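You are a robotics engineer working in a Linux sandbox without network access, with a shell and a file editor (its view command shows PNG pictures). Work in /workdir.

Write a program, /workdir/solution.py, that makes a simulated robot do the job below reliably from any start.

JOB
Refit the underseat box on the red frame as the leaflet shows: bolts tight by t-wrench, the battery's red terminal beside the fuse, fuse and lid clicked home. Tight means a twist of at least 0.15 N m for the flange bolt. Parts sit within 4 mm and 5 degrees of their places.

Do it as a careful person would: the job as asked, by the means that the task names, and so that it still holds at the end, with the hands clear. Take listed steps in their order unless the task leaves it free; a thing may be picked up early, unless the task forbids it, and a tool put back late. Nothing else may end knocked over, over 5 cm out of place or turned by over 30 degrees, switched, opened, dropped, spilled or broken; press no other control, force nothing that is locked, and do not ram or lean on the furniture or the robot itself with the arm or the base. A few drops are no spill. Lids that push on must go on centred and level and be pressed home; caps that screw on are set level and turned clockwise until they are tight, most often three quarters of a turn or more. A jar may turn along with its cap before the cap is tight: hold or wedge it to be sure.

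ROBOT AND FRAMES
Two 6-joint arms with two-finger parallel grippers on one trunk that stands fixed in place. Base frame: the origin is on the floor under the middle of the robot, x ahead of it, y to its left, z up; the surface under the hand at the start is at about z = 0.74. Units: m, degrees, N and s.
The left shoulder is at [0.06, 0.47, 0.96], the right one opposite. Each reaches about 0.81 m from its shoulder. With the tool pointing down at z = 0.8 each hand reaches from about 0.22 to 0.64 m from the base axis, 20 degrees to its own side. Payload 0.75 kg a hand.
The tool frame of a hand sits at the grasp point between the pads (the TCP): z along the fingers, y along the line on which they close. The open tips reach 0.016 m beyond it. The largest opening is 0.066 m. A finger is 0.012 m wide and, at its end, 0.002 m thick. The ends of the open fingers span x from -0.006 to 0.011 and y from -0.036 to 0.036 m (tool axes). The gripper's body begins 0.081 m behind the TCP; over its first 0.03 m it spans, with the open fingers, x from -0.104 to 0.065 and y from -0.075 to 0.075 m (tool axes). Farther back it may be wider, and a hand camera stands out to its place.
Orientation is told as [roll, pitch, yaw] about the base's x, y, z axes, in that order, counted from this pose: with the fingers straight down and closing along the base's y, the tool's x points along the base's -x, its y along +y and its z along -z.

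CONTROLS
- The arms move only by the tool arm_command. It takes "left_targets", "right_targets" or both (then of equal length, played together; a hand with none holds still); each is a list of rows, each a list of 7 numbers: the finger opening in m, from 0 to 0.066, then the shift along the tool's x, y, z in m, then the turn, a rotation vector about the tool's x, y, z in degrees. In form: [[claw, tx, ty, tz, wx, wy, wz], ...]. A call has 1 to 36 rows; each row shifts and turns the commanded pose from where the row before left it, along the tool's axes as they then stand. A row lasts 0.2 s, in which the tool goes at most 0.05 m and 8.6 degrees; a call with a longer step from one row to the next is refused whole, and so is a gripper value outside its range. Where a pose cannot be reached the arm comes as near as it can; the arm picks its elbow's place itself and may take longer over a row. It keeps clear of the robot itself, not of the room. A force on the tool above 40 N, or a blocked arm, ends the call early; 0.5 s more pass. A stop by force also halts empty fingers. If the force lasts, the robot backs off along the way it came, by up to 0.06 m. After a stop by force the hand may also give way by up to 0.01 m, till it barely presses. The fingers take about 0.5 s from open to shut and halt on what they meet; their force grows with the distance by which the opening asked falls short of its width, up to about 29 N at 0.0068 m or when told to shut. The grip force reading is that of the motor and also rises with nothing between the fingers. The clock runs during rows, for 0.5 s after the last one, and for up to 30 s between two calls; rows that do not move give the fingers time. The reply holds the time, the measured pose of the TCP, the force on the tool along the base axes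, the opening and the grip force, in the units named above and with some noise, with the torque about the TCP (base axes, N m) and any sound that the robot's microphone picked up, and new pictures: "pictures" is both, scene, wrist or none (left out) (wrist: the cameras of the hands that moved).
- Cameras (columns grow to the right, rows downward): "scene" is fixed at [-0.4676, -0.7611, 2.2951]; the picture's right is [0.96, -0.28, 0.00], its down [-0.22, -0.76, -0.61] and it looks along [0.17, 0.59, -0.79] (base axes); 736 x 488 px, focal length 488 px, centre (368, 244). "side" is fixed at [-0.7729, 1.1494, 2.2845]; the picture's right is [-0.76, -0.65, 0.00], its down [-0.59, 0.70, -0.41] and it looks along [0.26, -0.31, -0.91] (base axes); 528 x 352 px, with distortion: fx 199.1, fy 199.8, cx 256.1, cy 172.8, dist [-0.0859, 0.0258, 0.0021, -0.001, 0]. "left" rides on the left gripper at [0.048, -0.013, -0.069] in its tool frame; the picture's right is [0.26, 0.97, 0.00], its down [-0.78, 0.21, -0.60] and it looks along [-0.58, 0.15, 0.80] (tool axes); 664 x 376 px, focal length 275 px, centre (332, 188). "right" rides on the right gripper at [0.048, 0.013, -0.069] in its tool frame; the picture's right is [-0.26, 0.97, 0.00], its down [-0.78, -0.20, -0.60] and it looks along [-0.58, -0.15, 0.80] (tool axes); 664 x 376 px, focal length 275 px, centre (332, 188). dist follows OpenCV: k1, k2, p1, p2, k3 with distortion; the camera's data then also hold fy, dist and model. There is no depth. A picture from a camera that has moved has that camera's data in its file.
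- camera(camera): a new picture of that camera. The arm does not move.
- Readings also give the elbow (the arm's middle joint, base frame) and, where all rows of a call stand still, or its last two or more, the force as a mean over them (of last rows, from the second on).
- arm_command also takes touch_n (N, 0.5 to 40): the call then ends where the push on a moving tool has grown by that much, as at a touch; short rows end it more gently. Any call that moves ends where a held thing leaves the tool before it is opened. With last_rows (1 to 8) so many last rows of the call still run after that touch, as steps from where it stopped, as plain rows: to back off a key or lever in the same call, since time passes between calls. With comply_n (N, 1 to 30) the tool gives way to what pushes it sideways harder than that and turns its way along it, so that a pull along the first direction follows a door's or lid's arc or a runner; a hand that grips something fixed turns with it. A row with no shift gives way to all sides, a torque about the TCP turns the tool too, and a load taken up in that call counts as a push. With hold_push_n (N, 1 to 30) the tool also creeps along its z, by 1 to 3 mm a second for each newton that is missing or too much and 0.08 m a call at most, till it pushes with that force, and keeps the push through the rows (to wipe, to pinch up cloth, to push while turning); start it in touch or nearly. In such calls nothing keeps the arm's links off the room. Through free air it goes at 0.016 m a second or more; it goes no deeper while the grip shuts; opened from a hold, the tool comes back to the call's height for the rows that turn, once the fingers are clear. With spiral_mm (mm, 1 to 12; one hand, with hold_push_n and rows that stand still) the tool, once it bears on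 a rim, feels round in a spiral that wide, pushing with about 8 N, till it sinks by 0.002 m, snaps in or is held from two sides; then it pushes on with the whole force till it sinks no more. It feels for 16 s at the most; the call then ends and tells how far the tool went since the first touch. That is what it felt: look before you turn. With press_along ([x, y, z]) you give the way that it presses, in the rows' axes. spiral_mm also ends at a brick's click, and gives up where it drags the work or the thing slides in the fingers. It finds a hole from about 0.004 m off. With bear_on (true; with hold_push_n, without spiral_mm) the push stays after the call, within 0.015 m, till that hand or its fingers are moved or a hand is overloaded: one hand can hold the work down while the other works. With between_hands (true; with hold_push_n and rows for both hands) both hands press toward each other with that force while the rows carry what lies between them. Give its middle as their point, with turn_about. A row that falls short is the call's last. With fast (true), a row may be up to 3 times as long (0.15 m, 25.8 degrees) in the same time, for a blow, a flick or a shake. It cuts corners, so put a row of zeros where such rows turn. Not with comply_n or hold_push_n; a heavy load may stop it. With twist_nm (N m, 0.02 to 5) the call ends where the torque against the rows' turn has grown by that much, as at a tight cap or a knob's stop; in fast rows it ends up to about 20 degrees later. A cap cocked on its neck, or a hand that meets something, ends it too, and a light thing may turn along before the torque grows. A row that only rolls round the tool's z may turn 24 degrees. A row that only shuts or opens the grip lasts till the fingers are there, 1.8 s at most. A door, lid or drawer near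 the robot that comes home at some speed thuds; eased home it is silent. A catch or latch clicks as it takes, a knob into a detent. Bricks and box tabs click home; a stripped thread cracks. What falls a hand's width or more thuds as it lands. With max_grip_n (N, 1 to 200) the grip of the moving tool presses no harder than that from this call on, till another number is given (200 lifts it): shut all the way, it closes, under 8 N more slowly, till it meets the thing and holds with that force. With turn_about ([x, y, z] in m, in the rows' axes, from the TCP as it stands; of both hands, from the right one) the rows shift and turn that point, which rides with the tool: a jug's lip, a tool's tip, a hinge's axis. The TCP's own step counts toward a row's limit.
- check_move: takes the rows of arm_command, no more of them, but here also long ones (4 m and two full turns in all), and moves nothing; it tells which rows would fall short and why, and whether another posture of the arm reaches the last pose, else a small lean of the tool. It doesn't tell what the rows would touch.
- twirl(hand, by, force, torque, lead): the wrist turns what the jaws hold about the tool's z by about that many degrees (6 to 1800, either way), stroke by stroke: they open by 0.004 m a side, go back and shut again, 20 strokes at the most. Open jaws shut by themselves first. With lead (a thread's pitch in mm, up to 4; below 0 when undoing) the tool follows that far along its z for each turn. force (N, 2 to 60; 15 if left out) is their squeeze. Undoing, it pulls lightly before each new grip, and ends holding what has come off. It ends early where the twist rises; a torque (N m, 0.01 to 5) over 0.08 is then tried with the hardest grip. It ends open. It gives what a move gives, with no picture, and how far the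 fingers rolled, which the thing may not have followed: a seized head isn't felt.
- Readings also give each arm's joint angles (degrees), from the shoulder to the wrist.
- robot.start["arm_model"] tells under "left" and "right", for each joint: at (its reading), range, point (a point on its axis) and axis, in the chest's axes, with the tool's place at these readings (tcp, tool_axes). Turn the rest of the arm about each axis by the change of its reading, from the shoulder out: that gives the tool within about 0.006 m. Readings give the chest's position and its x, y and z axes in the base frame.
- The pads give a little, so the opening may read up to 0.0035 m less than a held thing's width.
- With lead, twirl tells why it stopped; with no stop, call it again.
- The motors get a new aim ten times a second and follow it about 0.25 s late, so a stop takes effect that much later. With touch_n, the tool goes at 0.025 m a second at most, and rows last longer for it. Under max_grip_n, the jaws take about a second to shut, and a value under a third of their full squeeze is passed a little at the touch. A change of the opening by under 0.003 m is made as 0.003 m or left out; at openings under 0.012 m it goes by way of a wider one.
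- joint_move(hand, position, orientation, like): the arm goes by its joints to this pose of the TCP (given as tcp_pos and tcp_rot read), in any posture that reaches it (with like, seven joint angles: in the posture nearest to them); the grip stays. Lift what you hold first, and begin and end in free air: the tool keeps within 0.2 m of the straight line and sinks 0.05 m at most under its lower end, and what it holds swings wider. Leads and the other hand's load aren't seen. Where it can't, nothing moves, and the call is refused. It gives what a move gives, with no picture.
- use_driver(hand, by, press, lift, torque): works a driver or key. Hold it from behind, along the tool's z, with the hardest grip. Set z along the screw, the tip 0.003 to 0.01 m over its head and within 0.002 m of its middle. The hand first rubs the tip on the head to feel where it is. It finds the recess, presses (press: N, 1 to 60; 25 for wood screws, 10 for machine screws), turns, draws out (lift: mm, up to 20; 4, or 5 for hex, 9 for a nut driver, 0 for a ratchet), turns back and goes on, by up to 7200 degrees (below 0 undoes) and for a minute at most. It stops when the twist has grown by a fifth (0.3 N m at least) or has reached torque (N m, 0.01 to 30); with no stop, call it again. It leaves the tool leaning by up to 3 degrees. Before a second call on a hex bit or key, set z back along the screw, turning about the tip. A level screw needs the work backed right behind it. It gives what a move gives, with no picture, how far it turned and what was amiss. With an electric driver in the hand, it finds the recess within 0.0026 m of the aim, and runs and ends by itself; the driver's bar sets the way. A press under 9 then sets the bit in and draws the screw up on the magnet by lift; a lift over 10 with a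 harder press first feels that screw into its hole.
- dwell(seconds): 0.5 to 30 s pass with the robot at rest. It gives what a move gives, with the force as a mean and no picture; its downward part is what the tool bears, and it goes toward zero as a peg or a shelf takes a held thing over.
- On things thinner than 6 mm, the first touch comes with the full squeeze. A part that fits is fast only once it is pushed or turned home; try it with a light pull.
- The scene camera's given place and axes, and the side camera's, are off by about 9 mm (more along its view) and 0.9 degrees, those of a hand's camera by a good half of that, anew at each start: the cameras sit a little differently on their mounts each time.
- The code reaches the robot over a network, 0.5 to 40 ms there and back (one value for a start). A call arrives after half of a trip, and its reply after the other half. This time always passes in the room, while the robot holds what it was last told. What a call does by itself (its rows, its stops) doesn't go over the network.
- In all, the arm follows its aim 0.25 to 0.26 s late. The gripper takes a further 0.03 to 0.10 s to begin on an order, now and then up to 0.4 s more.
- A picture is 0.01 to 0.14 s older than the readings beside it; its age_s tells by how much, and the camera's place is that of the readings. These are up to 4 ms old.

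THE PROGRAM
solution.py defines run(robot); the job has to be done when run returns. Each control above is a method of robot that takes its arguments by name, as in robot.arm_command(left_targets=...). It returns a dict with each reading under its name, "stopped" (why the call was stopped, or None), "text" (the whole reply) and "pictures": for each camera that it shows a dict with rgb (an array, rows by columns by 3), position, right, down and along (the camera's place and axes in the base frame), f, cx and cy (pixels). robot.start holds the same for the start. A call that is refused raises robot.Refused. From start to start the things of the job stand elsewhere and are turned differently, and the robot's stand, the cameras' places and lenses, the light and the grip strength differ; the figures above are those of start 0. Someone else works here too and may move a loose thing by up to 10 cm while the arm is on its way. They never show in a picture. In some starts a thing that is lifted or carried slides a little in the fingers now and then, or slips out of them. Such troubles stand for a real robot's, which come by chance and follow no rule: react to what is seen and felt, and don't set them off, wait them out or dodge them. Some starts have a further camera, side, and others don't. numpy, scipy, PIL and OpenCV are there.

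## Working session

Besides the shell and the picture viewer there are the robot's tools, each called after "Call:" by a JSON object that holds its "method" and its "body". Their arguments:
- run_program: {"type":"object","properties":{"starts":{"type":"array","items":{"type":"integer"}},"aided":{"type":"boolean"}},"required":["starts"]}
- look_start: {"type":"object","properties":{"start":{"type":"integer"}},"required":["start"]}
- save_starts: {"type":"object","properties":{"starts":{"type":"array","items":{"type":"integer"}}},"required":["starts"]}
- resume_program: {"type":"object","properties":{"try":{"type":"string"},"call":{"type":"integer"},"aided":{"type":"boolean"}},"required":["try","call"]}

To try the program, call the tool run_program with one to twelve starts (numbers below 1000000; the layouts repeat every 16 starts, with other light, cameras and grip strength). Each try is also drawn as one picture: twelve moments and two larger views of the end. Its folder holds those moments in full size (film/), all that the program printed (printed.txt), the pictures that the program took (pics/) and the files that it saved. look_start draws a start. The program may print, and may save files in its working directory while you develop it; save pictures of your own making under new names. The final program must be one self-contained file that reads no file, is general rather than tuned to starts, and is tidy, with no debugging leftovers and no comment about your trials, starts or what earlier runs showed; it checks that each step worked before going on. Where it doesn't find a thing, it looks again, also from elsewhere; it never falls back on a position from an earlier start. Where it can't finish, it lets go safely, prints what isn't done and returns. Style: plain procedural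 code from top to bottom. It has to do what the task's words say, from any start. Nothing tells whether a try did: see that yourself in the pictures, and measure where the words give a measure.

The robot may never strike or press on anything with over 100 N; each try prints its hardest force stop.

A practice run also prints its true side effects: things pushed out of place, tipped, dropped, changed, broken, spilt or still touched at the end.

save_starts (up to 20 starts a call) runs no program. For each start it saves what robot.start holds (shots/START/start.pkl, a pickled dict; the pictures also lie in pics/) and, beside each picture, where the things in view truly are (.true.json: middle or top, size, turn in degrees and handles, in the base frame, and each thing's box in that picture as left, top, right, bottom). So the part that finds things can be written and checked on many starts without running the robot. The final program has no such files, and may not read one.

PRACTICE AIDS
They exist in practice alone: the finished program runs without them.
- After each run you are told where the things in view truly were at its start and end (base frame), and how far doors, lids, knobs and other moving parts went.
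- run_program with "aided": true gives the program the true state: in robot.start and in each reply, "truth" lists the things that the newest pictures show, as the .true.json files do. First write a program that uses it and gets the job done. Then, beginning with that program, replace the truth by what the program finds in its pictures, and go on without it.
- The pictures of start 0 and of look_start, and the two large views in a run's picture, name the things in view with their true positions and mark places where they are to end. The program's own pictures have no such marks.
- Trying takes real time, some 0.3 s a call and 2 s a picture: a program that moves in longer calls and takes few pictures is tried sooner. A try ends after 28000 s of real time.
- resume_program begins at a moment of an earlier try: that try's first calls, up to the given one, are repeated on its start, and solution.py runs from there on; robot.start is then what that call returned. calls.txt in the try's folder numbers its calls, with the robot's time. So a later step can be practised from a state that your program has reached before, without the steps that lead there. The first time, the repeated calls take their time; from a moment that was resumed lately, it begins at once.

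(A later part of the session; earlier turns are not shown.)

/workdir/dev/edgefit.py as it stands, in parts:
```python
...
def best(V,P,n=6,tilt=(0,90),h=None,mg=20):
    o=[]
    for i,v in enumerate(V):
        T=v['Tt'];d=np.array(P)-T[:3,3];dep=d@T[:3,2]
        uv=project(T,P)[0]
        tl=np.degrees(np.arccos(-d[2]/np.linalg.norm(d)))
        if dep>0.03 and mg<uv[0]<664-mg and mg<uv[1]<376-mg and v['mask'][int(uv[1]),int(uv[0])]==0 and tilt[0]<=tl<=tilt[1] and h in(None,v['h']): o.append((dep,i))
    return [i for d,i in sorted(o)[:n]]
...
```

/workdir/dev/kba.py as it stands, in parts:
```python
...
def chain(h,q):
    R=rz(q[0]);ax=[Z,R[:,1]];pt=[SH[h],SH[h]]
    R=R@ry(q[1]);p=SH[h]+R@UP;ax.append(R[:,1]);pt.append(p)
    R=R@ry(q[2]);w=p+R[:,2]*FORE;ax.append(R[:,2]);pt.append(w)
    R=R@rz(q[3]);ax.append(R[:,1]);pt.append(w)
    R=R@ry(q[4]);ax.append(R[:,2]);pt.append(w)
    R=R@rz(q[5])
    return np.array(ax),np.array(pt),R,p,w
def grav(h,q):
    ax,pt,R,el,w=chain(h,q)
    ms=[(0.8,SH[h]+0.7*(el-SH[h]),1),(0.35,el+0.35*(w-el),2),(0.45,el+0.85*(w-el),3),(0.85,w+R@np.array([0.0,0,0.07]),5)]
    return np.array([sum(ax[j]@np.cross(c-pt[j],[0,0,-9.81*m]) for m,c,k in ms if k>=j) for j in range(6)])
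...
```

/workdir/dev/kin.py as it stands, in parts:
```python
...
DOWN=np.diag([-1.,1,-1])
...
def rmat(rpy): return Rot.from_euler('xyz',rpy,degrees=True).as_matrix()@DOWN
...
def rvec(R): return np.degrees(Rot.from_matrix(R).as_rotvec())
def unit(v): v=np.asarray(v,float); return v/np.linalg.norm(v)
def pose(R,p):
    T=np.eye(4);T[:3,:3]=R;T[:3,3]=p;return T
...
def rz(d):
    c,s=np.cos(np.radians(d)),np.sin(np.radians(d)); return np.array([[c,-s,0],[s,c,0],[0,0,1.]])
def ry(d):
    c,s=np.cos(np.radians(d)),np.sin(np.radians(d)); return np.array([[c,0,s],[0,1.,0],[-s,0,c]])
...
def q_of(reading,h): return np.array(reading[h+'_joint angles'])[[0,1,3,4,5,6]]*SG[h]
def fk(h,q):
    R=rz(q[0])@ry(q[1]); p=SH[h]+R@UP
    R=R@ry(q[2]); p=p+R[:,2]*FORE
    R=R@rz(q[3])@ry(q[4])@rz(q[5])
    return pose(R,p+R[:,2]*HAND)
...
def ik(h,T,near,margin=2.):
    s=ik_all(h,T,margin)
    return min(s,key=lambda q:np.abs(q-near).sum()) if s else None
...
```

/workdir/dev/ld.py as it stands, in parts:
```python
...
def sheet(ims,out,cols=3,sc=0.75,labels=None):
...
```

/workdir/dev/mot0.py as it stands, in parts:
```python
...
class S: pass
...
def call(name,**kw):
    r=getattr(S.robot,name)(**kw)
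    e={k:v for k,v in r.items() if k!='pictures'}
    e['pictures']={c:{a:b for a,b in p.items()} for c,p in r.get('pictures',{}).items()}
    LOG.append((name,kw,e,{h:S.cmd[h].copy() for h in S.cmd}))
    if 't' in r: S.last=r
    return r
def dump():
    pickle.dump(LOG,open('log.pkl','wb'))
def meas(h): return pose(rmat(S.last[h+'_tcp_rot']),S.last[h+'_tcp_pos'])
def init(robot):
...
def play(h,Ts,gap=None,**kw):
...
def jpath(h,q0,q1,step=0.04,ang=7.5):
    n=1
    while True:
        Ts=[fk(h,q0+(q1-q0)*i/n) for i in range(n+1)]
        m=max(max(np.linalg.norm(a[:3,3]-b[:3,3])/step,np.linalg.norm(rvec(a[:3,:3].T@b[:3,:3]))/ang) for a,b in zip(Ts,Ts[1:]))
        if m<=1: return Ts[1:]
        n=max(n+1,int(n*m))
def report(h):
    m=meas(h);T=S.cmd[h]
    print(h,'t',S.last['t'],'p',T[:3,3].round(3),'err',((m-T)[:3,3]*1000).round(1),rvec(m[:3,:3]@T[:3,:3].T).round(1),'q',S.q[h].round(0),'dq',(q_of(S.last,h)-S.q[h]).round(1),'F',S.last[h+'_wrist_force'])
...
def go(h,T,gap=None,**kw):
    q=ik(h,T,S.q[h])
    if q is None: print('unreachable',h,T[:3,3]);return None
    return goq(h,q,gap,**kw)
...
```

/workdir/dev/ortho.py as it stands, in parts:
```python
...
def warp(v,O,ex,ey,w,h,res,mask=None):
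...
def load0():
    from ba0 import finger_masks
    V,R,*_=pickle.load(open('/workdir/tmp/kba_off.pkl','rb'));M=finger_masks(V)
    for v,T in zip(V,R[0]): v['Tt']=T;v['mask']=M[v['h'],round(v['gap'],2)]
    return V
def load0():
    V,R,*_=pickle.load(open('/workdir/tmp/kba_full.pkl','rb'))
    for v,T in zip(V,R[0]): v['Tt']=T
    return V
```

View /workdir/tmp/a.png

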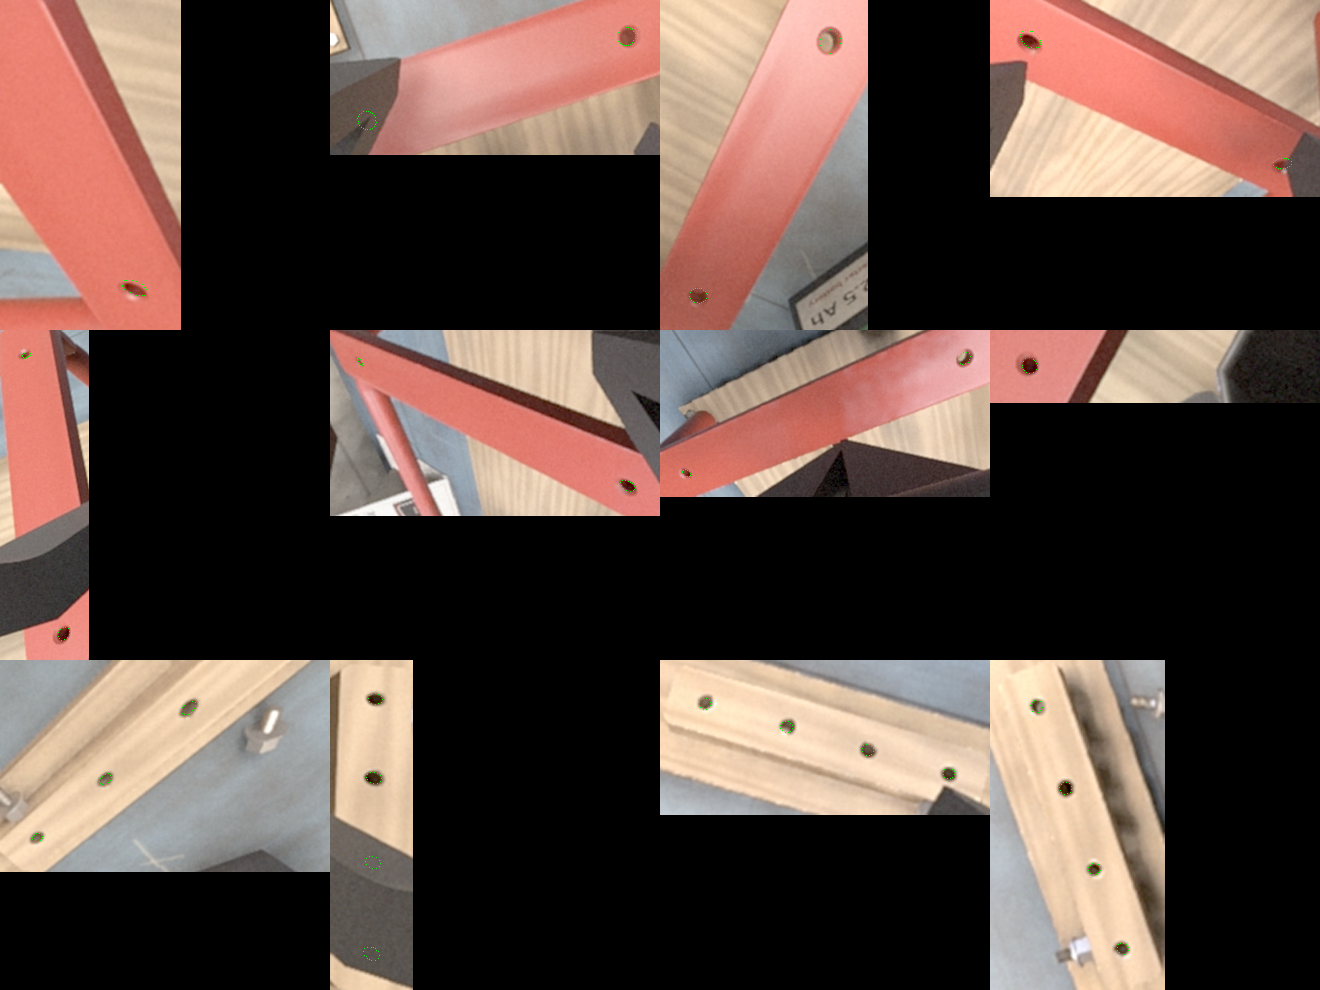

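```bash
cd /workdir; export OMP_NUM_THREADS=1 OPENBLAS_NUM_THREADS=1; cat > /tmp/a.py <<'E'
import sys;sys.path.insert(0,'/workdir/dev')
from edgefit import *
V=load0()
def face(v,P,w=0.04,res=0.00018):
    T=v['Tt'];d=unit(np.array(P)-T[:3,3]);ex=unit(np.cross(d,Z)) ;ey=np.cross(d,ex)
    im,_,_=warp(v,P,ex,ey,w,w,res)
    for k in range(-20,21):
        u=int(round(k*0.002/res+(im.shape[1]-1)/2))
        if 0<=u<im.shape[1]: im[:(8 if k%5==0 else 4),u]=(0,255,0);im[u,:(8 if k%5==0 else 4)]=(0,255,0)
    return im
ims=[];lab=[]
for P in ([0.4435,0.471,0.747],[0.3895,0.481,0.755],[0.4305,0.412,0.747],[0.3085,0.22,0.748]):
    ids=best(V,P,6)
    ims+=[face(V[i],P,*( (0.06,0.00027) if P[1]<0.3 else ())) for i in ids];lab+=ids
sheet(ims,'/workdir/tmp/a.png',6,1.0,lab)
E
python3 /tmp/a.py
```

```text
(no output)
```

View /workdir/tmp/a.png

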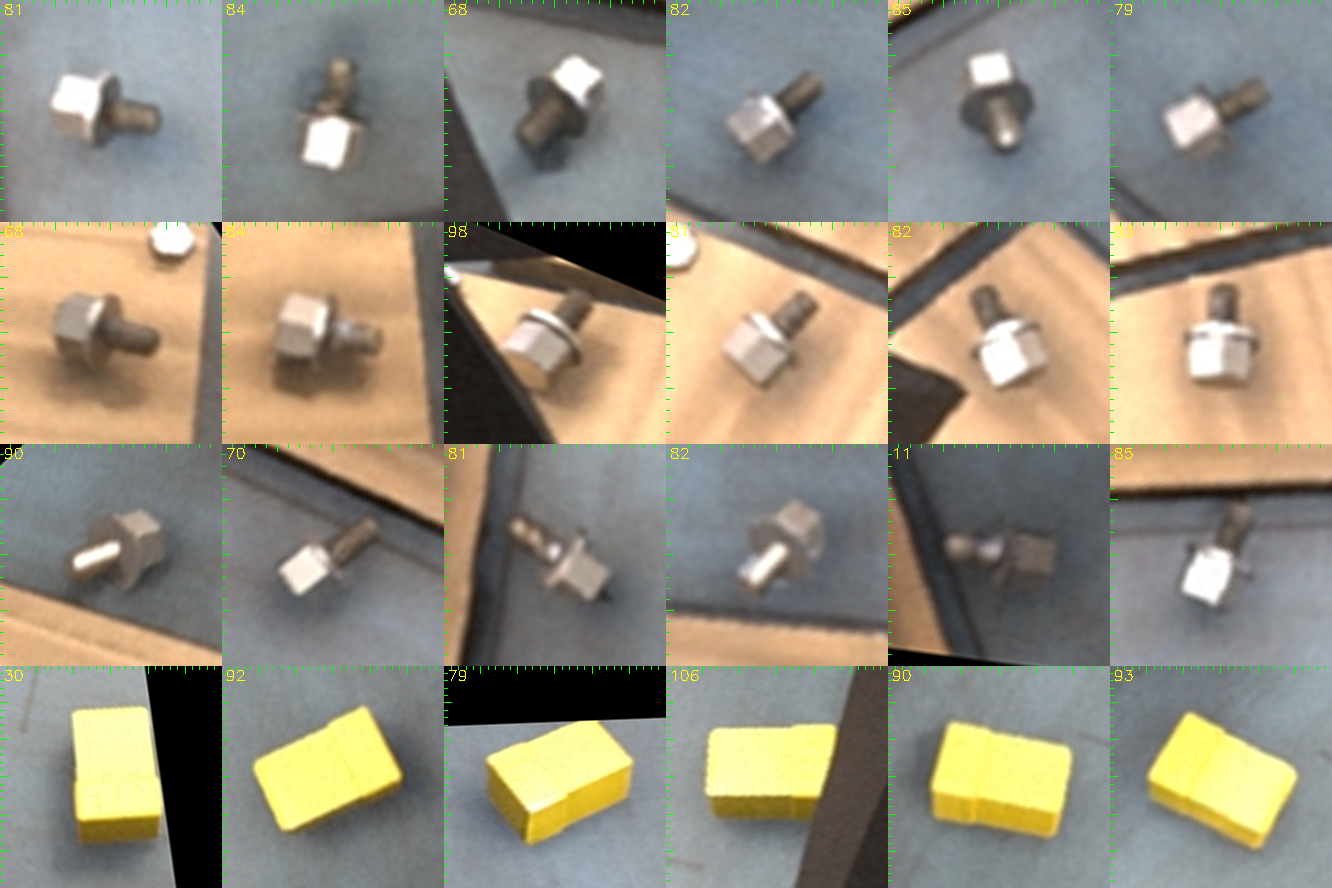

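```bash
cd /workdir; export OMP_NUM_THREADS=1 OPENBLAS_NUM_THREADS=1
cat > /tmp/a.py <<'E'
import sys;sys.path.insert(0,'/workdir/dev')
from ld import *
from kba import chain,grav
D=[]
for run in ('004_start0','005_start0','006_start0'):
    L=pickle.load(open(f'/workdir/runs/{run}/log.pkl','rb'))
    prev={}
    for n,kw,e,cmd in L:
        if 't' not in e: continue
        for h in('left','right'):
            q=ik(h,pose(rmat(e[h+'_tcp_rot']),e[h+'_tcp_pos']),q_of(e,h),-5)
            if n=='arm_command' and h+'_targets' in kw and h in prev and q is not None and not e['stopped']:
                qc=ik(h,cmd[h],q,-5)
                ax,pt,R,el,w=chain(h,q);p=fk(h,q)[:3,3]
                tau=np.array([ax[j]@(np.cross(p-pt[j],e[h+'_wrist_force'])+np.array(e[h+'_ft_torque'])) for j in range(6)])
                if qc is not None: D.append((h,q,qc,prev[h],tau,grav(h,q),len(kw[h+'_targets'])))
            if q is not None: prev[h]=q
print(len(D))
for h in('left','right'):
  d=[x for x in D if x[0]==h]
  q,qc,qp,tau,g=[np.array([x[k] for x in d]) for k in range(1,6)]
  for j in range(6):
    e=(q-qc)[:,j]
    A=np.c_[e,g[:,j],np.ones(len(e))];c,*_=np.linalg.lstsq(A,tau[:,j],rcond=None)
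    m=np.abs(q-qp)[:,j]>1.5;s=np.sign(q-qp)[:,j]
    B=np.c_[g[:,j],s,s*np.abs(g[:,j]),np.ones(len(e)),s*np.minimum(np.abs(q-qp)[:,j]/np.array([x[6] for x in d]),10)][m];c2,*_=np.linalg.lstsq(B,e[m],rcond=None)
    print(h,j,'kp',round(c[0]*57.3,1),c[1:].round(3),'res',(A@c-tau[:,j]).std().round(3),'| e=',c2.round(3),'res',(B@c2-e[m]).std().round(3),m.sum(),'g',g[:,j].min().round(2),g[:,j].max().round(2))
E
python3 /tmp/a.py
```

```text
270
left 0 kp 21.1 [0.    0.001] res 0.784 | e= [ 0.    -0.135  0.    -0.023  0.027] res 0.183 104 g 0.0 0.0
left 1 kp 24.9 [ 0.175 -0.97 ] res 1.092 | e= [ 0.152 -0.413 -0.04  -0.587 -0.027] res 0.218 80 g 0.94 9.56
left 2 kp 234.4 [0.133 0.101] res 1.996 | e= [-0.104 -0.631  0.09   0.248 -0.045] res 0.345 94 g 2.89 4.32
left 3 kp 3.2 [ 0.108 -0.007] res 0.267 | e= [-0.308 -0.14  -0.027  0.178 -0.01 ] res 0.468 105 g -0.46 0.38
left 4 kp -45.8 [-0.749  0.194] res 1.861 | e= [ 0.15  -0.097 -0.195  0.077 -0.048] res 0.277 98 g -0.29 0.42
left 5 kp 1.8 [0.    0.006] res 0.045 | e= [ 0.    -0.183  0.    -0.069 -0.007] res 0.379 108 g -0.0 0.0
right 0 kp -32.3 [ 0.    -0.048] res 0.9 | e= [ 0.    -0.084  0.    -0.167  0.049] res 0.234 79 g 0.0 0.0
right 1 kp 2.3 [ 0.078 -0.093] res 0.806 | e= [ 0.074 -0.448 -0.033 -0.483  0.006] res 0.291 85 g 3.42 10.12
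right 2 kp 178.4 [-1.262  3.44 ] res 2.322 | e= [ 0.483  0.384 -0.17  -1.417 -0.025] res 0.416 89 g 2.81 4.26
right 3 kp 2.8 [ 0.495 -0.07 ] res 0.229 | e= [-0.386  0.135 -1.212  0.728 -0.036] res 0.646 85 g -0.42 0.53
right 4 kp -85.0 [-3.331 -0.021] res 2.003 | e= [-0.924 -0.194 -0.392 -0.148 -0.02 ] res 0.329 88 g -0.37 0.32
right 5 kp 0.4 [0.    0.007] res 0.043 | e= [ 0.    -0.107 -0.    -0.409 -0.025] res 0.586 91 g -0.0 0.0
```

```bash
cd /workdir; cat > dev/e4.py <<'E'
def run(robot):
    init(robot)
    rng=np.random.default_rng(3)
    try:
        print(robot.check_move(left_targets=[[0.066,0,0,0,0,0,0]]))
        print(robot.check_move(left_targets=[[0.066,-1.0,0,0,0,0,0]]))
        print(robot.check_move(left_targets=[[0.066,0,0,-0.6,0,0,0]]))
        for h,s in(('right',-1),('left',1)):
            T=pose(rmat([0,-30,-20*s]),[0.42,0.3*s,1.05]);q=ik(h,T,S.q[h])
            r=call('joint_move',hand=h,position=T[:3,3].tolist(),orientation=[0,-30,-20*s]);print(r['text'])
            S.cmd[h]=T;S.q[h]=q;report(h)
            play(h,[T]*2);report(h)
        for h,s in(('right',-1),('left',1)):
            k=0
            while k<25:
                T=pose(rz(rng.uniform(-80,50)*s)@ry(-rng.uniform(0,80))@DOWN@rz(rng.uniform(-150,150)),[rng.uniform(.3,.6),s*rng.uniform(.1,.42),rng.uniform(1.03,1.08)])
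                q=ik(h,T,S.q[h],10)
                if q is None or abs(q[3])>100 or q[4]<15 or q[2]<25: continue
                if min(t[2,3] for t in jpath(h,S.q[h],q))<1.0: continue
                k+=1
                play(h,jpath(h,S.q[h],q));S.q[h]=q
                for i in range(3):
                    q=S.q[h]+rng.choice([-1,1],6)*np.array([1.2,2.3,2,2,1.5,1.5])*rng.uniform(1,1.3,6)
                    if i==2: q=S.q[h]+np.sign(S.q[h]-qq)*rng.uniform(0.1,0.6,6)
                    qq=S.q[h]
                    play(h,[fk(h,qq+(q-qq)*(j+1)/3) for j in range(3)]);S.q[h]=q
                    if k%3==0: play(h,[S.cmd[h]]*3)
            go(h,pose(rmat([0,0,0]),[0.35,0.45*s,1.08]))
        print(S.last['text'])
    finally: dump()
E
cat dev/kin.py dev/mot0.py dev/e4.py > solution.py
```

```text
(no output)
```

Call:
{"method": "run_program", "body": {"starts": [0], "aided": true}}

```text
start 0: the program ran to its end; ended at 424 s after 258 calls; force stops 0; side effects: none; picture: runs/007_start0/film.png
truly, at the start (base frame, m): underseat box middle [0.55, -0.319, 0.795], turned -29.0 degrees; slim battery middle [0.544, 0.352, 0.787], turned -114.0 degrees; flange bolt middle [0.442, 0.474, 0.747], turned -140.0 degrees; flange bolt middle [0.388, 0.484, 0.755], turned -108.0 degrees; flange bolt middle [0.429, 0.415, 0.747], turned 37.0 degrees; fuse block middle [0.307, 0.223, 0.748], turned -166.0 degrees; battery lid middle [0.597, 0.506, 0.749], turned 169.0 degrees; short t-wrench middle [0.395, 0.54, 0.83], turned 0.0 degrees; leaflet middle [0.794, 0.387, 0.873], turned -88.0 degrees
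truly, at the end (base frame, m): underseat box middle [0.55, -0.319, 0.795], turned -29.0 degrees; slim battery middle [0.544, 0.352, 0.787], turned -114.0 degrees; flange bolt middle [0.442, 0.474, 0.747], turned -140.0 degrees; flange bolt middle [0.388, 0.484, 0.755], turned -108.0 degrees; flange bolt middle [0.429, 0.415, 0.747], turned 37.0 degrees; fuse block middle [0.307, 0.223, 0.748], turned -166.0 degrees; battery lid middle [0.597, 0.506, 0.749], turned 169.0 degrees; coolant bottle middle [0.382, -0.657, 1.059], turned 176.0 degrees; short t-wrench middle [0.395, 0.54, 0.83], turned 0.0 degrees; lid middle [0.243, -0.661, 1.121], turned 177.0 degrees; motor oil bottle middle [0.094, -0.655, 1.059], turned -180.0 degrees; motor oil bottle middle [-0.044, -0.655, 1.059], turned 177.0 degrees
st position: [-0.0, -0.0001, 0.9599]
chest axes: [[1.0, 0.0, 0.0], [0.0, 1.0, 0.0], [0.0, 0.0, 1.0]]
right t 2.1 p [ 0.42 -0.3   1.05] err [ 0.4  1.3 -9.9] [-0.7  1.5 -0.1] q [ 27. -11. 109.  -4.  52.   9.] dq [ 0.3  1.4 -0.1 -0.1  0.5  0.3] F [7.0, 5.1, 3.7]
right t 3.1 p [ 0.42 -0.3   1.05] err [-0.5  0.7 -9.8] [-0.8  1.5 -0. ] q [ 27. -11. 109.  -4.  52.   9.] dq [ 0.2  1.3  0.1 -0.1  0.4  0.3] F [7.9, 4.4, 2.5]
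t: 4.5
left_tcp_pos: [0.4214, 0.3003, 1.0411]
left_tcp_rot: [0.0, -28.3, -19.5]
left_wrist_force: [9.5, -3.8, 3.4]
left_ft_torque: [0.04, 0.32, 0.01]
left_finger_gap: 0.0661
left_finger_force: 0.0
left_joint angles: [26.9, -9.5, 0.0, 108.9, -4.3, 52.7, 9.1]
left_elbow: [0.068, 0.466, 1.2661]
right_tcp_pos: [0.4194, -0.2994, 1.0402]
right_tcp_rot: [-0.3, -28.3, 20.1]
right_wrist_force: [7.2, 4.7, 2.3]
right_ft_torque: [-0.13, 0.21, -0.04]
right_finger_gap: 0.0661
right_finger_force: 0.1
right_joint angles: [27.2, -9.7, 0.0, 109.2, -4.6, 52.5, 9.1]
right_elbow: [0.0669, -0.466, 1.266]
chest position: [-0.0, -0.0001, 0.9599]
chest axes: [[1.0, 0.0, 0.0], [0.0, 1.0, 0.0], [0.0, 0.0, 1.0]]
left t 4.5 p [0.42 0.3  1.05] err [ 1.4  0.3 -8.9] [0.6 1.6 0.5] q [-27. -11. 109.   4.  52.  -9.] dq [ 0.1  1.4 -0.2 -0.2  0.6 -0.3] F [9.5, -3.8, 3.4]
left t 5.5 p [0.42 0.3  1.05] err [ 1.2  0.4 -9.2] [0.6 1.6 0.4] q [-27. -11. 109.   4.  52.  -9.] dq [ 0.1  1.3 -0.1 -0.1  0.5 -0.3] F [10.3, -3.6, 3.3]
right t 211.7 p [ 0.35 -0.45  1.08] err [  0.1  -0.3 -10.7] [-0.1  1.2 -0.4] q [  4. -13. 100.   0.  93.   4.] dq [-0.1  0.8  1.3  0.  -0.8  0.3] F [0.7, -0.2, -5.6]
left t 423.9 p [0.35 0.45 1.08] err [ 4.1  2.9 -5.4] [0.3 0.7 0.2] q [ -4. -13. 100.   0.  93.  -4.] dq [ 0.4  1.2 -0.1  0.3 -0.4  0.3] F [8.9, -1.4, 2.4]
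t: 423.9
left_tcp_pos: [0.3541, 0.4529, 1.0746]
left_tcp_rot: [0.3, 0.7, 0.2]
left_wrist_force: [8.9, -1.4, 2.4]
left_ft_torque: [0.07, -0.28, 0.03]
left_finger_gap: 0.0661
left_finger_force: 0.1
left_joint angles: [3.5, -11.7, 0.0, 100.1, -0.3, 92.3, 3.6]
left_elbow: [0.0569, 0.4701, 1.2661]
right_tcp_pos: [0.3496, -0.4512, 1.0745]
right_tcp_rot: [-0.1, 0.5, -0.3]
right_wrist_force: [0.1, -0.1, 0.4]
right_ft_torque: [-0.03, -0.01, -0.04]
right_finger_gap: 0.0661
right_finger_force: 0.2
right_joint angles: [3.7, -12.7, 0.0, 101.1, -0.1, 92.2, 4.0]
right_elbow: [0.052, -0.471, 1.2659]
left joints allow a turn about the tool's z of: [170.0, -170.0]
chest position: [-0.0, -0.0001, 0.9599]
chest axes: [[1.0, 0.0, 0.0], [0.0, 1.0, 0.0], [0.0, 0.0, 1.0]]
```

```bash
cd /workdir; export OMP_NUM_THREADS=1 OPENBLAS_NUM_THREADS=1; head -c 1800 runs/007_start0/printed.txt; cat > /tmp/a.py <<'E'
import sys;sys.path.insert(0,'/workdir/dev')
from ld import *
from kba import chain,grav
L=pickle.load(open(f'/workdir/runs/007_start0/log.pkl','rb'))
D={'left':[],'right':[]};prev={}
for n,kw,e,cmd in L:
    if 't' not in e: continue
    for h in('left','right'):
        if n=='arm_command' and h+'_targets' in kw:
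            q=ik(h,pose(rmat(e[h+'_tcp_rot']),e[h+'_tcp_pos']),q_of(e,h),-5);qc=ik(h,cmd[h],q,-5)
            D[h].append((q,qc,grav(h,q),len(kw[h+'_targets']),e[h+'_wrist_force'],e[h+'_ft_torque'],q_of(e,h),e['t']))
pickle.dump(D,open('/workdir/tmp/fr.pkl','wb'))
d=D['left']
for i in range(1,60):
    print(d[i][3],(d[i][1]-d[i-1][1]).round(1),(d[i][6]-d[i][1]).round(1),d[i][2].round(2)[1:5],d[i][4],round(d[i][7]-d[i-1][7],1))
E
python3 /tmp/a.py
```

```text
{'stopped': None, 'text': 'every row is in reach', 'every row is in reach': '', 'truth': [{'name': 'underseat box', 'centre': [0.55, -0.319, 0.795], 'size': [0.393, 0.23, 0.11], 'yaw': -29.0, 'tilt': 0, 'foot_top_z': [0.74, 0.85]}, {'name': 'slim battery', 'centre': [0.544, 0.352, 0.787], 'size': [0.039, 0.113, 0.094], 'yaw': -114.0, 'tilt': 0, 'foot_top_z': [0.74, 0.834]}, {'name': 'flange bolt', 'centre': [0.442, 0.474, 0.747], 'size': [0.014, 0.014, 0.019], 'yaw': -140.0, 'tilt': 106, 'foot_top_z': [0.735, 0.759]}, {'name': 'flange bolt', 'centre': [0.388, 0.484, 0.755], 'size': [0.014, 0.014, 0.019], 'yaw': -108.0, 'tilt': 100, 'foot_top_z': [0.747, 0.764]}, {'name': 'flange bolt', 'centre': [0.429, 0.415, 0.747], 'size': [0.014, 0.014, 0.019], 'yaw': 37.0, 'tilt': 106, 'foot_top_z': [0.735, 0.759]}, {'name': 'fuse block', 'centre': [0.307, 0.223, 0.748], 'size': [0.016, 0.022, 0.034], 'yaw': -166.0, 'tilt': 87, 'foot_top_z': [0.739, 0.757]}, {'name': 'battery lid', 'centre': [0.597, 0.506, 0.749], 'size': [0.106, 0.174, 0.019], 'yaw': 169.0, 'tilt': 0, 'foot_top_z': [0.74, 0.759]}, {'name': 'short t-wrench', 'centre': [0.395, 0.54, 0.83], 'size': [0.18, 0.017, 0.165], 'yaw': 0.0, 'tilt': 0, 'foot_top_z': [0.748, 0.913]}, {'name': 'leaflet', 'centre': [0.794, 0.387, 0.873], 'size': [0.42, 0.193, 0.265], 'yaw': -88.0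, 'tilt': 0, 'foot_top_z': [0.74, 1.005]}], 'pictures': {}}
{'stopped': None, 'text': 'left hand would fall short: row 1 (row 1: the arm is stretched; short by 0.864 m and 0.0 degrees; no clear posture reaches the last pose from here)', 'left hand would fall short': 'row 1 (row 1: the arm is stretched; short by 0.864 m and 0.0 degrees; no clear posture reaches the last pose from here)', 'truth': [{'name': 'underseat box', 'centre': [0.55, -0.319, 0.795], 12 [ -28.5   22.3  -30.3   15.8   17.7 -114.4] [-0.1  0.4  0.6 -0.3  0.3  0.4] [ 6.78  4.18 -0.19  0.18] [-5.0, 10.0, -5.3] 209.2
3 [-1.3 -2.6  2.   2.   1.9 -1.9] [ 0.1  1.5  0.1 -0.5 -0.4  0.3] [ 6.6   4.16 -0.21  0.16] [7.7, -11.3, 2.2] 1.1
3 [ 1.2  2.5 -2.3  2.5  1.7 -1.7] [-0.2  0.2  0.9 -0.4  0.   0.2] [ 6.71  4.15 -0.23  0.14] [-6.7, 9.9, -4.9] 1.1
3 [ 0.6  0.3 -0.4  0.6  0.3 -0.5] [-0.2  0.2  1.  -0.2 -0.3  0. ] [ 6.74  4.15 -0.24  0.14] [-6.4, 10.0, -4.4] 1.2
3 [  4.4   8.1 -10.1  -7.5  12.7  17.4] [-0.2  0.2  0.9 -0.2 -0.3 -0.3] [ 7.47  4.04 -0.18  0.05] [-9.3, 11.1, -5.4] 1.1
3 [ 1.2 -2.7 -2.4  2.2  1.9  1.7] [-0.2  1.7  1.  -0.3 -0.3  0. ] [ 7.36  4.04 -0.2   0.07] [0.2, 0.1, -6.1] 1.1
3 [-1.5 -2.7 -2.6 -2.1  1.6  1.9] [ 0.   1.8  0.7  0.1 -0.3 -0.3] [ 7.07  4.03 -0.18  0.11] [1.3, -0.8, -6.7] 1.1
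3 [-0.3 -0.4 -0.2 -0.6  0.4  0.2] [ 0.1  1.7  0.6  0.1  0.1 -0.3] [ 7.01  4.02 -0.17  0.11] [0.8, 0.9, -6.5] 1.2
27 [ 14.1  11.7  15.4  47.2 -31.1 155.4] [ 0.   0.5 -0.1 -0.5  0.3  0.2] [ 8.12  4.1  -0.44  0.  ] [2.0, -1.8, 3.1] 6.1
3 [ 1.5 -2.3  2.3 -2.4  1.6 -1.8] [-0.3  1.8  0.3  0.3 -0.2  0.1] [ 7.98  4.05 -0.43 -0.01] [12.6, -8.8, -1.5] 1.2
3 [0. 0. 0. 0. 0. 0.] [-0.3  1.6  0.4 -0.  -0.2 -0. ] [ 7.96  4.05 -0.43 -0.01] [11.9, -8.3, -0.5] 1.2
3 [-1.4  2.4  2.   2.5  1.9 -1.9] [ 0.1  0.4 -0.1 -0.3 -0.2  0.1] [ 7.97  3.97 -0.44 -0.05] [1.3, -0.2, 2.9] 1.1
3 [0. 0. 0. 0. 0. 0.] [ 0.1  0.4  0.1 -0.3 -0.2 -0.1] [ 7.97  3.96 -0.44 -0.05] [2.5, -1.4, 3.9] 1.1
3 [-0.3  0.3  0.3  0.4  0.4 -0.3] [ 0.2  0.4 -0.  -0.4 -0.1 -0. ] [ 7.98  3.95 -0.44 -0.06] [-1.2, 2.2, 2.7] 1.2
3 [0. 0. 0. 0. 0. 0.] [ 0.1  0.4 -0.  -0.3 -0.  -0. ] [ 7.98  3.94 -0.44 -0.06] [0.3, 1.6, 1.2] 1.1
32 [  -2.9    0.3  -23.2  -48.9   29.  -194.3] [ 0.1  0.6  0.7  0.1 -0.1  0.2] [ 8.07  3.99 -0.16  0.01] [-10.5, 8.9, -4.8] 6.9
3 [ 1.3  2.7  2.5 -2.1 -1.9  1.8] [-0.2 -0.1  0.4  0.2 -0.1 -0.3] [ 8.25  3.97 -0.14 -0.01] [1.6, -1.6, 5.7] 1.2
3 [ 1.2  2.8 -2.2  2.5 -1.6 -1.8] [ 0.   0.3  1.2 -0.5 -0.1  0.3] [ 8.52  3.97 -0.16 -0.02] [-11.6, 8.9, -2.0] 1.1
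3 [ 0.3  0.1 -0.4  0.5 -0.6 -0.2] [-0.2  0.4  0.9 -0.2 -0.1  0.1] [ 8.55  3.98 -0.17 -0.01] [-5.4, 3.5, -0.5] 1.1
5 [  7.4 -31.9  29.4 -17.1   3.1  36.2] [-0.   1.3 -0.2  0.1 -0.1 -0.2] [ 5.4   3.98 -0.   -0.01] [8.0, -5.7, 2.5] 1.6
3 [-1.5  2.4 -2.2  2.1 -1.6 -1.7] [ 0.3 -0.   1.2 -0.4  0.2  0.3] [ 5.54  3.99 -0.02  0.  ] [-8.3, 5.7, -3.5] 1.1
3 [-1.4  2.6 -2.6 -2.   1.5 -1.7] [ 0.1  0.1  1.1  0.3 -0.4  0.3] [ 5.84  3.98 -0.   -0.01] [-7.9, 5.7, -5.2] 1.1
3 [-0.2  0.3 -0.4 -0.3  0.5 -0.5] [ 0.2  0.2  1.1  0.3 -0.4  0.7] [ 5.87  3.98 -0.   -0.01] [-8.1, 6.7, -6.5] 1.2
7 [ -7.1 -14.9  26.9  47.4 -32.5 -11.5] [ 0.2  1.1  0.2 -0.5  0.3  0. ] [ 4.42  4.12 -0.36  0.09] [7.4, -6.5, 1.3] 1.9
3 [-1.2  2.6 -2.6  2.4  1.8  1.9] [ 0.1  0.1  1.1 -0.5 -0.2 -0.1] [ 4.59  4.11 -0.38  0.08] [-5.2, 6.3, -3.9] 1.1
3 [0. 0. 0. 0. 0. 0.] [ 0.1  0.1  1.  -0.5 -0.2  0. ] [ 4.59  4.11 -0.38  0.08] [-5.8, 7.0, -3.2] 1.2
3 [-1.4 -2.6 -2.1 -2.1 -1.8  1.9] [-0.2  1.   1.2  0.2  0.4 -0.4] [ 4.49  4.19 -0.37  0.12] [1.6, -1.6, -3.3] 1.1
3 [0. 0. 0. 0. 0. 0.] [-0.2  0.8  1.1  0.   0.2 -0.3] [ 4.47  4.19 -0.37  0.13] [0.7, -2.6, -3.2] 1.1
3 [-0.4 -0.4 -0.3 -0.1 -0.1  0.2] [ 0.3  1.   1.1 -0.2 -0.1 -0.2] [ 4.44  4.21 -0.36  0.14] [1.9, -1.1, -4.5] 1.1
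3 [0. 0. 0. 0. 0. 0.] [ 0.3  1.   1.  -0.2 -0.1 -0.2] [ 4.44  4.21 -0.36  0.14] [1.3, -1.3, -2.8] 1.2
6 [-25.    7.   -1.1  -3.7  20.7  20.1] [ 0.4 -0.2  1.3 -0.1 -0.8 -0. ] [ 4.81  3.91 -0.38 -0.04] [-3.3, 8.0, -2.1] 1.7
3 [ 1.5  2.3  2.3  2.4 -1.9 -1.9] [ 0.  -0.1  0.3 -0.7 -0.1  0.3] [ 5.01  3.84 -0.39 -0.07] [-0.3, -1.4, 4.5] 1.1
3 [ 1.4  2.5  2.6  2.2 -1.6 -1.9] [-0.  -0.2  0.5 -0.2 -0.5  0.1] [ 5.17  3.71 -0.39 -0.12] [0.9, -2.1, 4.5] 1.2
3 [ 0.2  0.5  0.3  0.4 -0.3 -0.5] [-0.2  0.   0.5 -0.2 -0.3  0. ] [ 5.22  3.68 -0.39 -0.13] [0.2, -2.3, 4.4] 1.1
9 [ 17.2 -18.1   8.8 -32.8 -34.2  74.6] [-0.1  0.9  0.5  0.5  0.2 -0.4] [ 3.76  4.2  -0.1   0.31] [5.6, -7.5, 3.5] 2.3
3 [-1.3  2.9 -2.1  2.2  1.7  1.6] [ 0.2  0.3  1.1 -0.1 -0.2 -0. ] [ 4.    4.17 -0.12  0.29] [-4.3, 7.1, -3.5] 1.1
3 [-1.5 -2.4  2.4  2.4  1.9 -1.6] [ 0.3  1.   0.3 -0.3 -0.6  0.2] [ 3.78  4.16 -0.14  0.27] [6.4, -7.0, 0.2] 1.2
3 [-0.5 -0.1  0.5  0.4  0.5 -0.2] [ 0.3  0.7  0.6 -0.2 -0.4  0.2] [ 3.72  4.15 -0.14  0.27] [6.4, -7.0, 1.3] 1.1
6 [ -9.6  43.  -57.8   9.5  52.7 -18.7] [ 0.1 -0.2  1.8 -0.4 -0.8  0.3] [ 8.03  3.91 -0.29 -0.07] [-6.1, 11.8, -4.3] 1.7
3 [ 1.2  2.3  2.6  2.3 -1.9  1.8] [-0.1  0.1  0.1 -0.4  0.1  0.1] [ 8.24  3.88 -0.31 -0.1 ] [0.5, -1.7, 4.3] 1.2
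3 [0. 0. 0. 0. 0. 0.] [-0.1  0.2  0.2 -0.3  0.1  0.1] [ 8.24  3.88 -0.31 -0.1 ] [-0.5, -2.0, 4.1] 1.1
3 [ 1.3  2.3  2.6  2.1  1.9 -1.5] [-0.2  0.1  0.6 -0.5 -0.2  0.1] [ 8.33  3.77 -0.32 -0.16] [-0.8, 2.1, 2.0] 1.2
3 [0. 0. 0. 0. 0. 0.] [-0.2  0.1  0.6 -0.5 -0.2  0.1] [ 8.33  3.77 -0.32 -0.16] [0.5, -1.6, 2.6] 1.2
3 [ 0.5  0.2  0.5  0.4  0.2 -0.4] [-0.3 -0.1  1.  -0.3 -0.6 -0.1] [ 8.31  3.76 -0.32 -0.17] [-1.6, 2.7, 2.2] 1.2
3 [0. 0. 0. 0. 0. 0.] [-0.2 -0.   1.  -0.3 -0.6 -0.1] [ 8.32  3.75 -0.32 -0.17] [-3.2, 3.8, 0.8] 1.1
6 [-10.5 -44.   53.4  24.1 -10.6 -17.8] [ 0.2  0.8 -0.1 -0.6  0.1  0.2] [ 3.72  3.67 -0.47 -0.19] [1.6, -6.7, 2.0] 1.7
3 [-1.4 -2.4  2.3 -2.2 -1.7 -1.5] [ 0.1  0.7  0.2 -0.   0.2  0.3] [ 3.44  3.68 -0.46 -0.18] [3.3, -8.7, 1.2] 1.2
3 [ 1.5 -2.8 -2.2 -2.3 -1.8  1.6] [-0.3  1.   0.9 -0.3  0.4 -0.1] [ 3.27  3.8  -0.46 -0.13] [-0.3, -0.6, -4.5] 1.1
3 [ 0.1 -0.2 -0.6 -0.5 -0.2  0.3] [-0.3  0.7  1.2 -0.1  0.2  0. ] [ 3.23  3.82 -0.45 -0.12] [-1.1, -1.8, -4.2] 1.1
32 [ 29.   15.6  -5.6  26.8 -42.4 217.3] [ 0.1 -0.1  1.3 -0.1 -0.1 -0.7] [ 5.13  4.   -0.35 -0.1 ] [-7.6, 4.8, -0.9] 7.0
3 [-1.3 -2.7 -2.3 -2.3  1.9  1.8] [ 0.5  1.1  1.6  0.4 -0.8 -0.4] [ 5.04  4.1  -0.36 -0.07] [1.5, 0.1, -5.1] 1.1
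3 [ 1.3 -2.8  2.5  2.6  1.6 -1.7] [ 0.2  1.2 -0.  -0.5 -0.4  0.1] [ 4.78  4.14 -0.38 -0.07] [8.1, -6.7, 0.6] 1.1
3 [ 0.5 -0.6  0.3  0.5  0.3 -0.2] [ 0.1  1.   0.2 -0.3 -0.3  0.2] [ 4.7   4.14 -0.39 -0.08] [7.9, -4.5, 0.8] 1.2
34 [  30.2   17.7  -40.5  -81.5   40.3 -158.5] [ 0.2  0.1  1.2  0.1 -0.3  0.9] [ 6.5   4.06 -0.    0.09] [-11.3, 1.8, -6.0] 7.3
3 [-1.2 -3.  -2.1 -2.2 -1.8 -1.6] [ 0.3  1.3  1.4  0.3 -0.   0.4] [6.33 4.09 0.02 0.14] [1.4, 0.5, -3.3] 1.1
3 [0. 0. 0. 0. 0. 0.] [ 0.3  1.2  1.1  0.1 -0.   0.4] [6.33 4.09 0.02 0.14] [-1.2, -0.9, -6.3] 1.1
3 [-1.3 -2.4 -2.2 -2.4  1.7  1.6] [ 0.1  1.2  1.5  0.3 -0.5  0.2] [6.04 4.07 0.04 0.17] [0.2, 0.2, -5.0] 1.2
3 [0. 0. 0. 0. 0. 0.] [ 0.1  1.2  1.4  0.3 -0.5  0.2] [6.04 4.07 0.04 0.17] [1.0, -1.1, -5.3] 1.1
3 [-0.6 -0.3 -0.3 -0.1  0.3  0.1] [ 0.2  1.3  1.4  0.4 -0.4  0. ] [6.01 4.06 0.04 0.17] [1.2, -0.7, -4.9] 1.1
```

```bash
cd /workdir; export OMP_NUM_THREADS=1 OPENBLAS_NUM_THREADS=1; cat > /tmp/a.py <<'E'
import sys;sys.path.insert(0,'/workdir/dev')
from ld import *
from kba import chain,grav
D=pickle.load(open('/workdir/tmp/fr.pkl','rb'))
for h in D:
    d=D[h];rows=[]
    for i in range(1,len(d)):
        dq=d[i][1]-d[i-1][1]
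        if np.abs(dq).min()>1.1 and d[i][3]==3 and np.abs(dq).max()<4: rows.append((d[i][0],d[i][1],np.sign(dq),d[i][2]))
    q,qc,s,g=[np.array([r[k] for r in rows]) for k in range(4)]
    R=[]
    for j in range(6):
        e=(q-qc)[:,j]
        B=np.c_[g[:,j],s[:,j],s[:,j]*np.abs(g[:,j]),np.ones(len(e))];c,*_=np.linalg.lstsq(B,e,rcond=None);R.append(e-B@c)
        print(h,j,c.round(3),R[-1].std().round(3),len(e))
    R=np.array(R).T
    print(np.corrcoef(R.T).round(2))
    E=np.array([np.r_[(fk(h,a+r)-fk(h,a))[:3,3]*1000,rvec(fk(h,a+r)[:3,:3]@fk(h,a)[:3,:3].T)] for a,r in zip(q,R)])
    print('cart',E.std(0).round(2))
    print(R[:16].round(2))
E
python3 /tmp/a.py
```

```text
left 0 [ 0.    -0.14   0.     0.171] 0.26 50
left 1 [ 0.106 -0.164 -0.083  0.102] 0.174 50
left 2 [-0.492  1.87  -0.591  2.651] 0.261 50
left 3 [ 0.382 -0.252 -0.129 -0.018] 0.187 50
left 4 [ 0.1   -0.195 -0.467 -0.087] 0.264 50
left 5 [-0.    -0.096 -0.     0.158] 0.362 50
[[ 1.   -0.07 -0.03 -0.25  0.2   0.75]
 [-0.07  1.   -0.73 -0.04  0.55 -0.1 ]
 [-0.03 -0.73  1.    0.21 -0.63 -0.03]
 [-0.25 -0.04  0.21  1.   -0.15 -0.5 ]
 [ 0.2   0.55 -0.63 -0.15  1.    0.18]
 [ 0.75 -0.1  -0.03 -0.5   0.18  1.  ]]
cart [0.85 1.37 0.86 0.21 0.15 0.16]
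[[-0.21 -0.02 -0.01 -0.05  0.12 -0.01]
 [-0.24  0.14 -0.25  0.06  0.32 -0.19]
 [-0.25  0.17 -0.23  0.04  0.07 -0.04]
 [-0.28  0.22 -0.43 -0.1   0.02 -0.51]
 [-0.29  0.12  0.12  0.16 -0.   -0.16]
 [-0.26  0.19 -0.28  0.06  0.06 -0.23]
 [-0.19 -0.14  0.2   0.01 -0.24 -0.35]
 [-0.08  0.24 -0.11 -0.14 -0.1   0.  ]
 [ 0.02 -0.08 -0.07 -0.13  0.13 -0.05]
 [-0.18  0.11 -0.16  0.05  0.05 -0.06]
 [-0.17  0.02 -0.1  -0.04  0.14 -0.12]
 [-0.49 -0.03 -0.05  0.11  0.23 -0.56]
 [-0.04 -0.19 -0.1  -0.27 -0.23  0.04]
 [-0.11 -0.17 -0.02  0.24 -0.61 -0.22]
 [-0.1   0.3  -0.11  0.26  0.08 -0.22]
 [-0.02 -0.01  0.24  0.04 -0.23 -0.15]]
right 0 [ 0.    -0.113  0.    -0.039] 0.125 50
right 1 [ 0.119 -0.218 -0.075  0.164] 0.189 50
right 2 [ 0.186 -3.804  0.868 -0.211] 0.277 50
right 3 [ 0.653 -0.182 -0.114 -0.043] 0.175 50
right 4 [ 0.559 -0.217  0.305 -0.105] 0.225 50
right 5 [-0.    -0.117 -0.    -0.067] 0.275 50
[[ 1.   -0.06 -0.09 -0.34  0.27  0.53]
 [-0.06  1.   -0.75  0.02  0.68 -0.1 ]
 [-0.09 -0.75  1.    0.13 -0.7  -0.09]
 [-0.34  0.02  0.13  1.   -0.14 -0.74]
 [ 0.27  0.68 -0.7  -0.14  1.    0.18]
 [ 0.53 -0.1  -0.09 -0.74  0.18  1.  ]]
cart [0.71 0.7  1.04 0.17 0.2  0.12]
[[-0.07 -0.2   0.3  -0.03 -0.12 -0.21]
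 [ 0.   -0.02 -0.14  0.1  -0.   -0.25]
 [ 0.13 -0.09 -0.08 -0.19  0.02  0.43]
 [ 0.05 -0.15  0.01 -0.21 -0.08  0.44]
 [ 0.25 -0.02 -0.    0.54 -0.27 -0.53]
 [ 0.13 -0.17  0.24  0.12  0.07  0.19]
 [-0.03  0.16 -0.23  0.02  0.2  -0.07]
 [-0.03  0.4  -0.42  0.06  0.32  0.16]
 [-0.01 -0.3   0.5  -0.09 -0.45  0.03]
 [ 0.28 -0.1   0.36 -0.02 -0.01  0.35]
 [ 0.01 -0.18 -0.14 -0.14 -0.05 -0.04]
 [-0.11  0.17 -0.02  0.18  0.34 -0.3 ]
 [-0.11  0.01 -0.14  0.35 -0.06 -0.24]
 [ 0.12 -0.   -0.22  0.18  0.09 -0.12]
 [ 0.14 -0.02 -0.22 -0.24 -0.02  0.31]
 [ 0.15  0.05 -0.1  -0.09  0.1  -0.08]]
```

```bash
cd /workdir; cat > dev/e4.py <<'E'
def run(robot):
    init(robot)
    rng=np.random.default_rng(3)
    h='left'
    def sh(tag):
        m=meas(h);print(tag,((m-T0)[:3,3]*1000).round(1),rvec(m[:3,:3]@T0[:3,:3].T).round(1),(q_of(S.last,h)-S.q[h]).round(1),S.last[h+'_wrist_force'],S.last[h+'_ft_torque'])
    try:
        T0=pose(rmat([0,-40,0]),[0.6,0.45,1.05]);q=ik(h,T0,S.q[h])
        r=call('joint_move',hand=h,position=T0[:3,3].tolist(),orientation=[0,-40,0]);S.cmd[h]=T0;S.q[h]=q;sh('jm')
        for k in range(8): play(h,[T0]*2);sh('zero')
        for k in range(25):
            T=T0.copy();T[1,3]-=0.0002*(k+1);play(h,[T]*2);sh('y%.1f'%(-0.2*(k+1)))
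        for k in range(12):
            play(h,jpath(h,q,q+[-20,-10,15,30,-10,60])+jpath(h,q+[-20,-10,15,30,-10,60],q)+[T0]*2);sh('loop')
        for k in range(8):
            play(h,jpath(h,q,q+[-20,-10,15,30,-10,60]));play(h,jpath(h,q+[-20,-10,15,30,-10,60],q)+[T0]*2);sh('loop2')
        for k in range(8):
            qq=q+np.array([-20,-10,15,30,-10,60])*rng.uniform(0.5,1.5,6)
            play(h,jpath(h,q,qq));play(h,jpath(h,qq,q+[-2,-3,3,3,-2,3])+[fk(h,q+np.array([-2,-3,3,3,-2,3])*i/4) for i in (3,2,1,0,0,0)]);sh('loop3')
    finally: dump()
E
cat dev/kin.py dev/mot0.py dev/e4.py > solution.py
```

```text
(no output)
```

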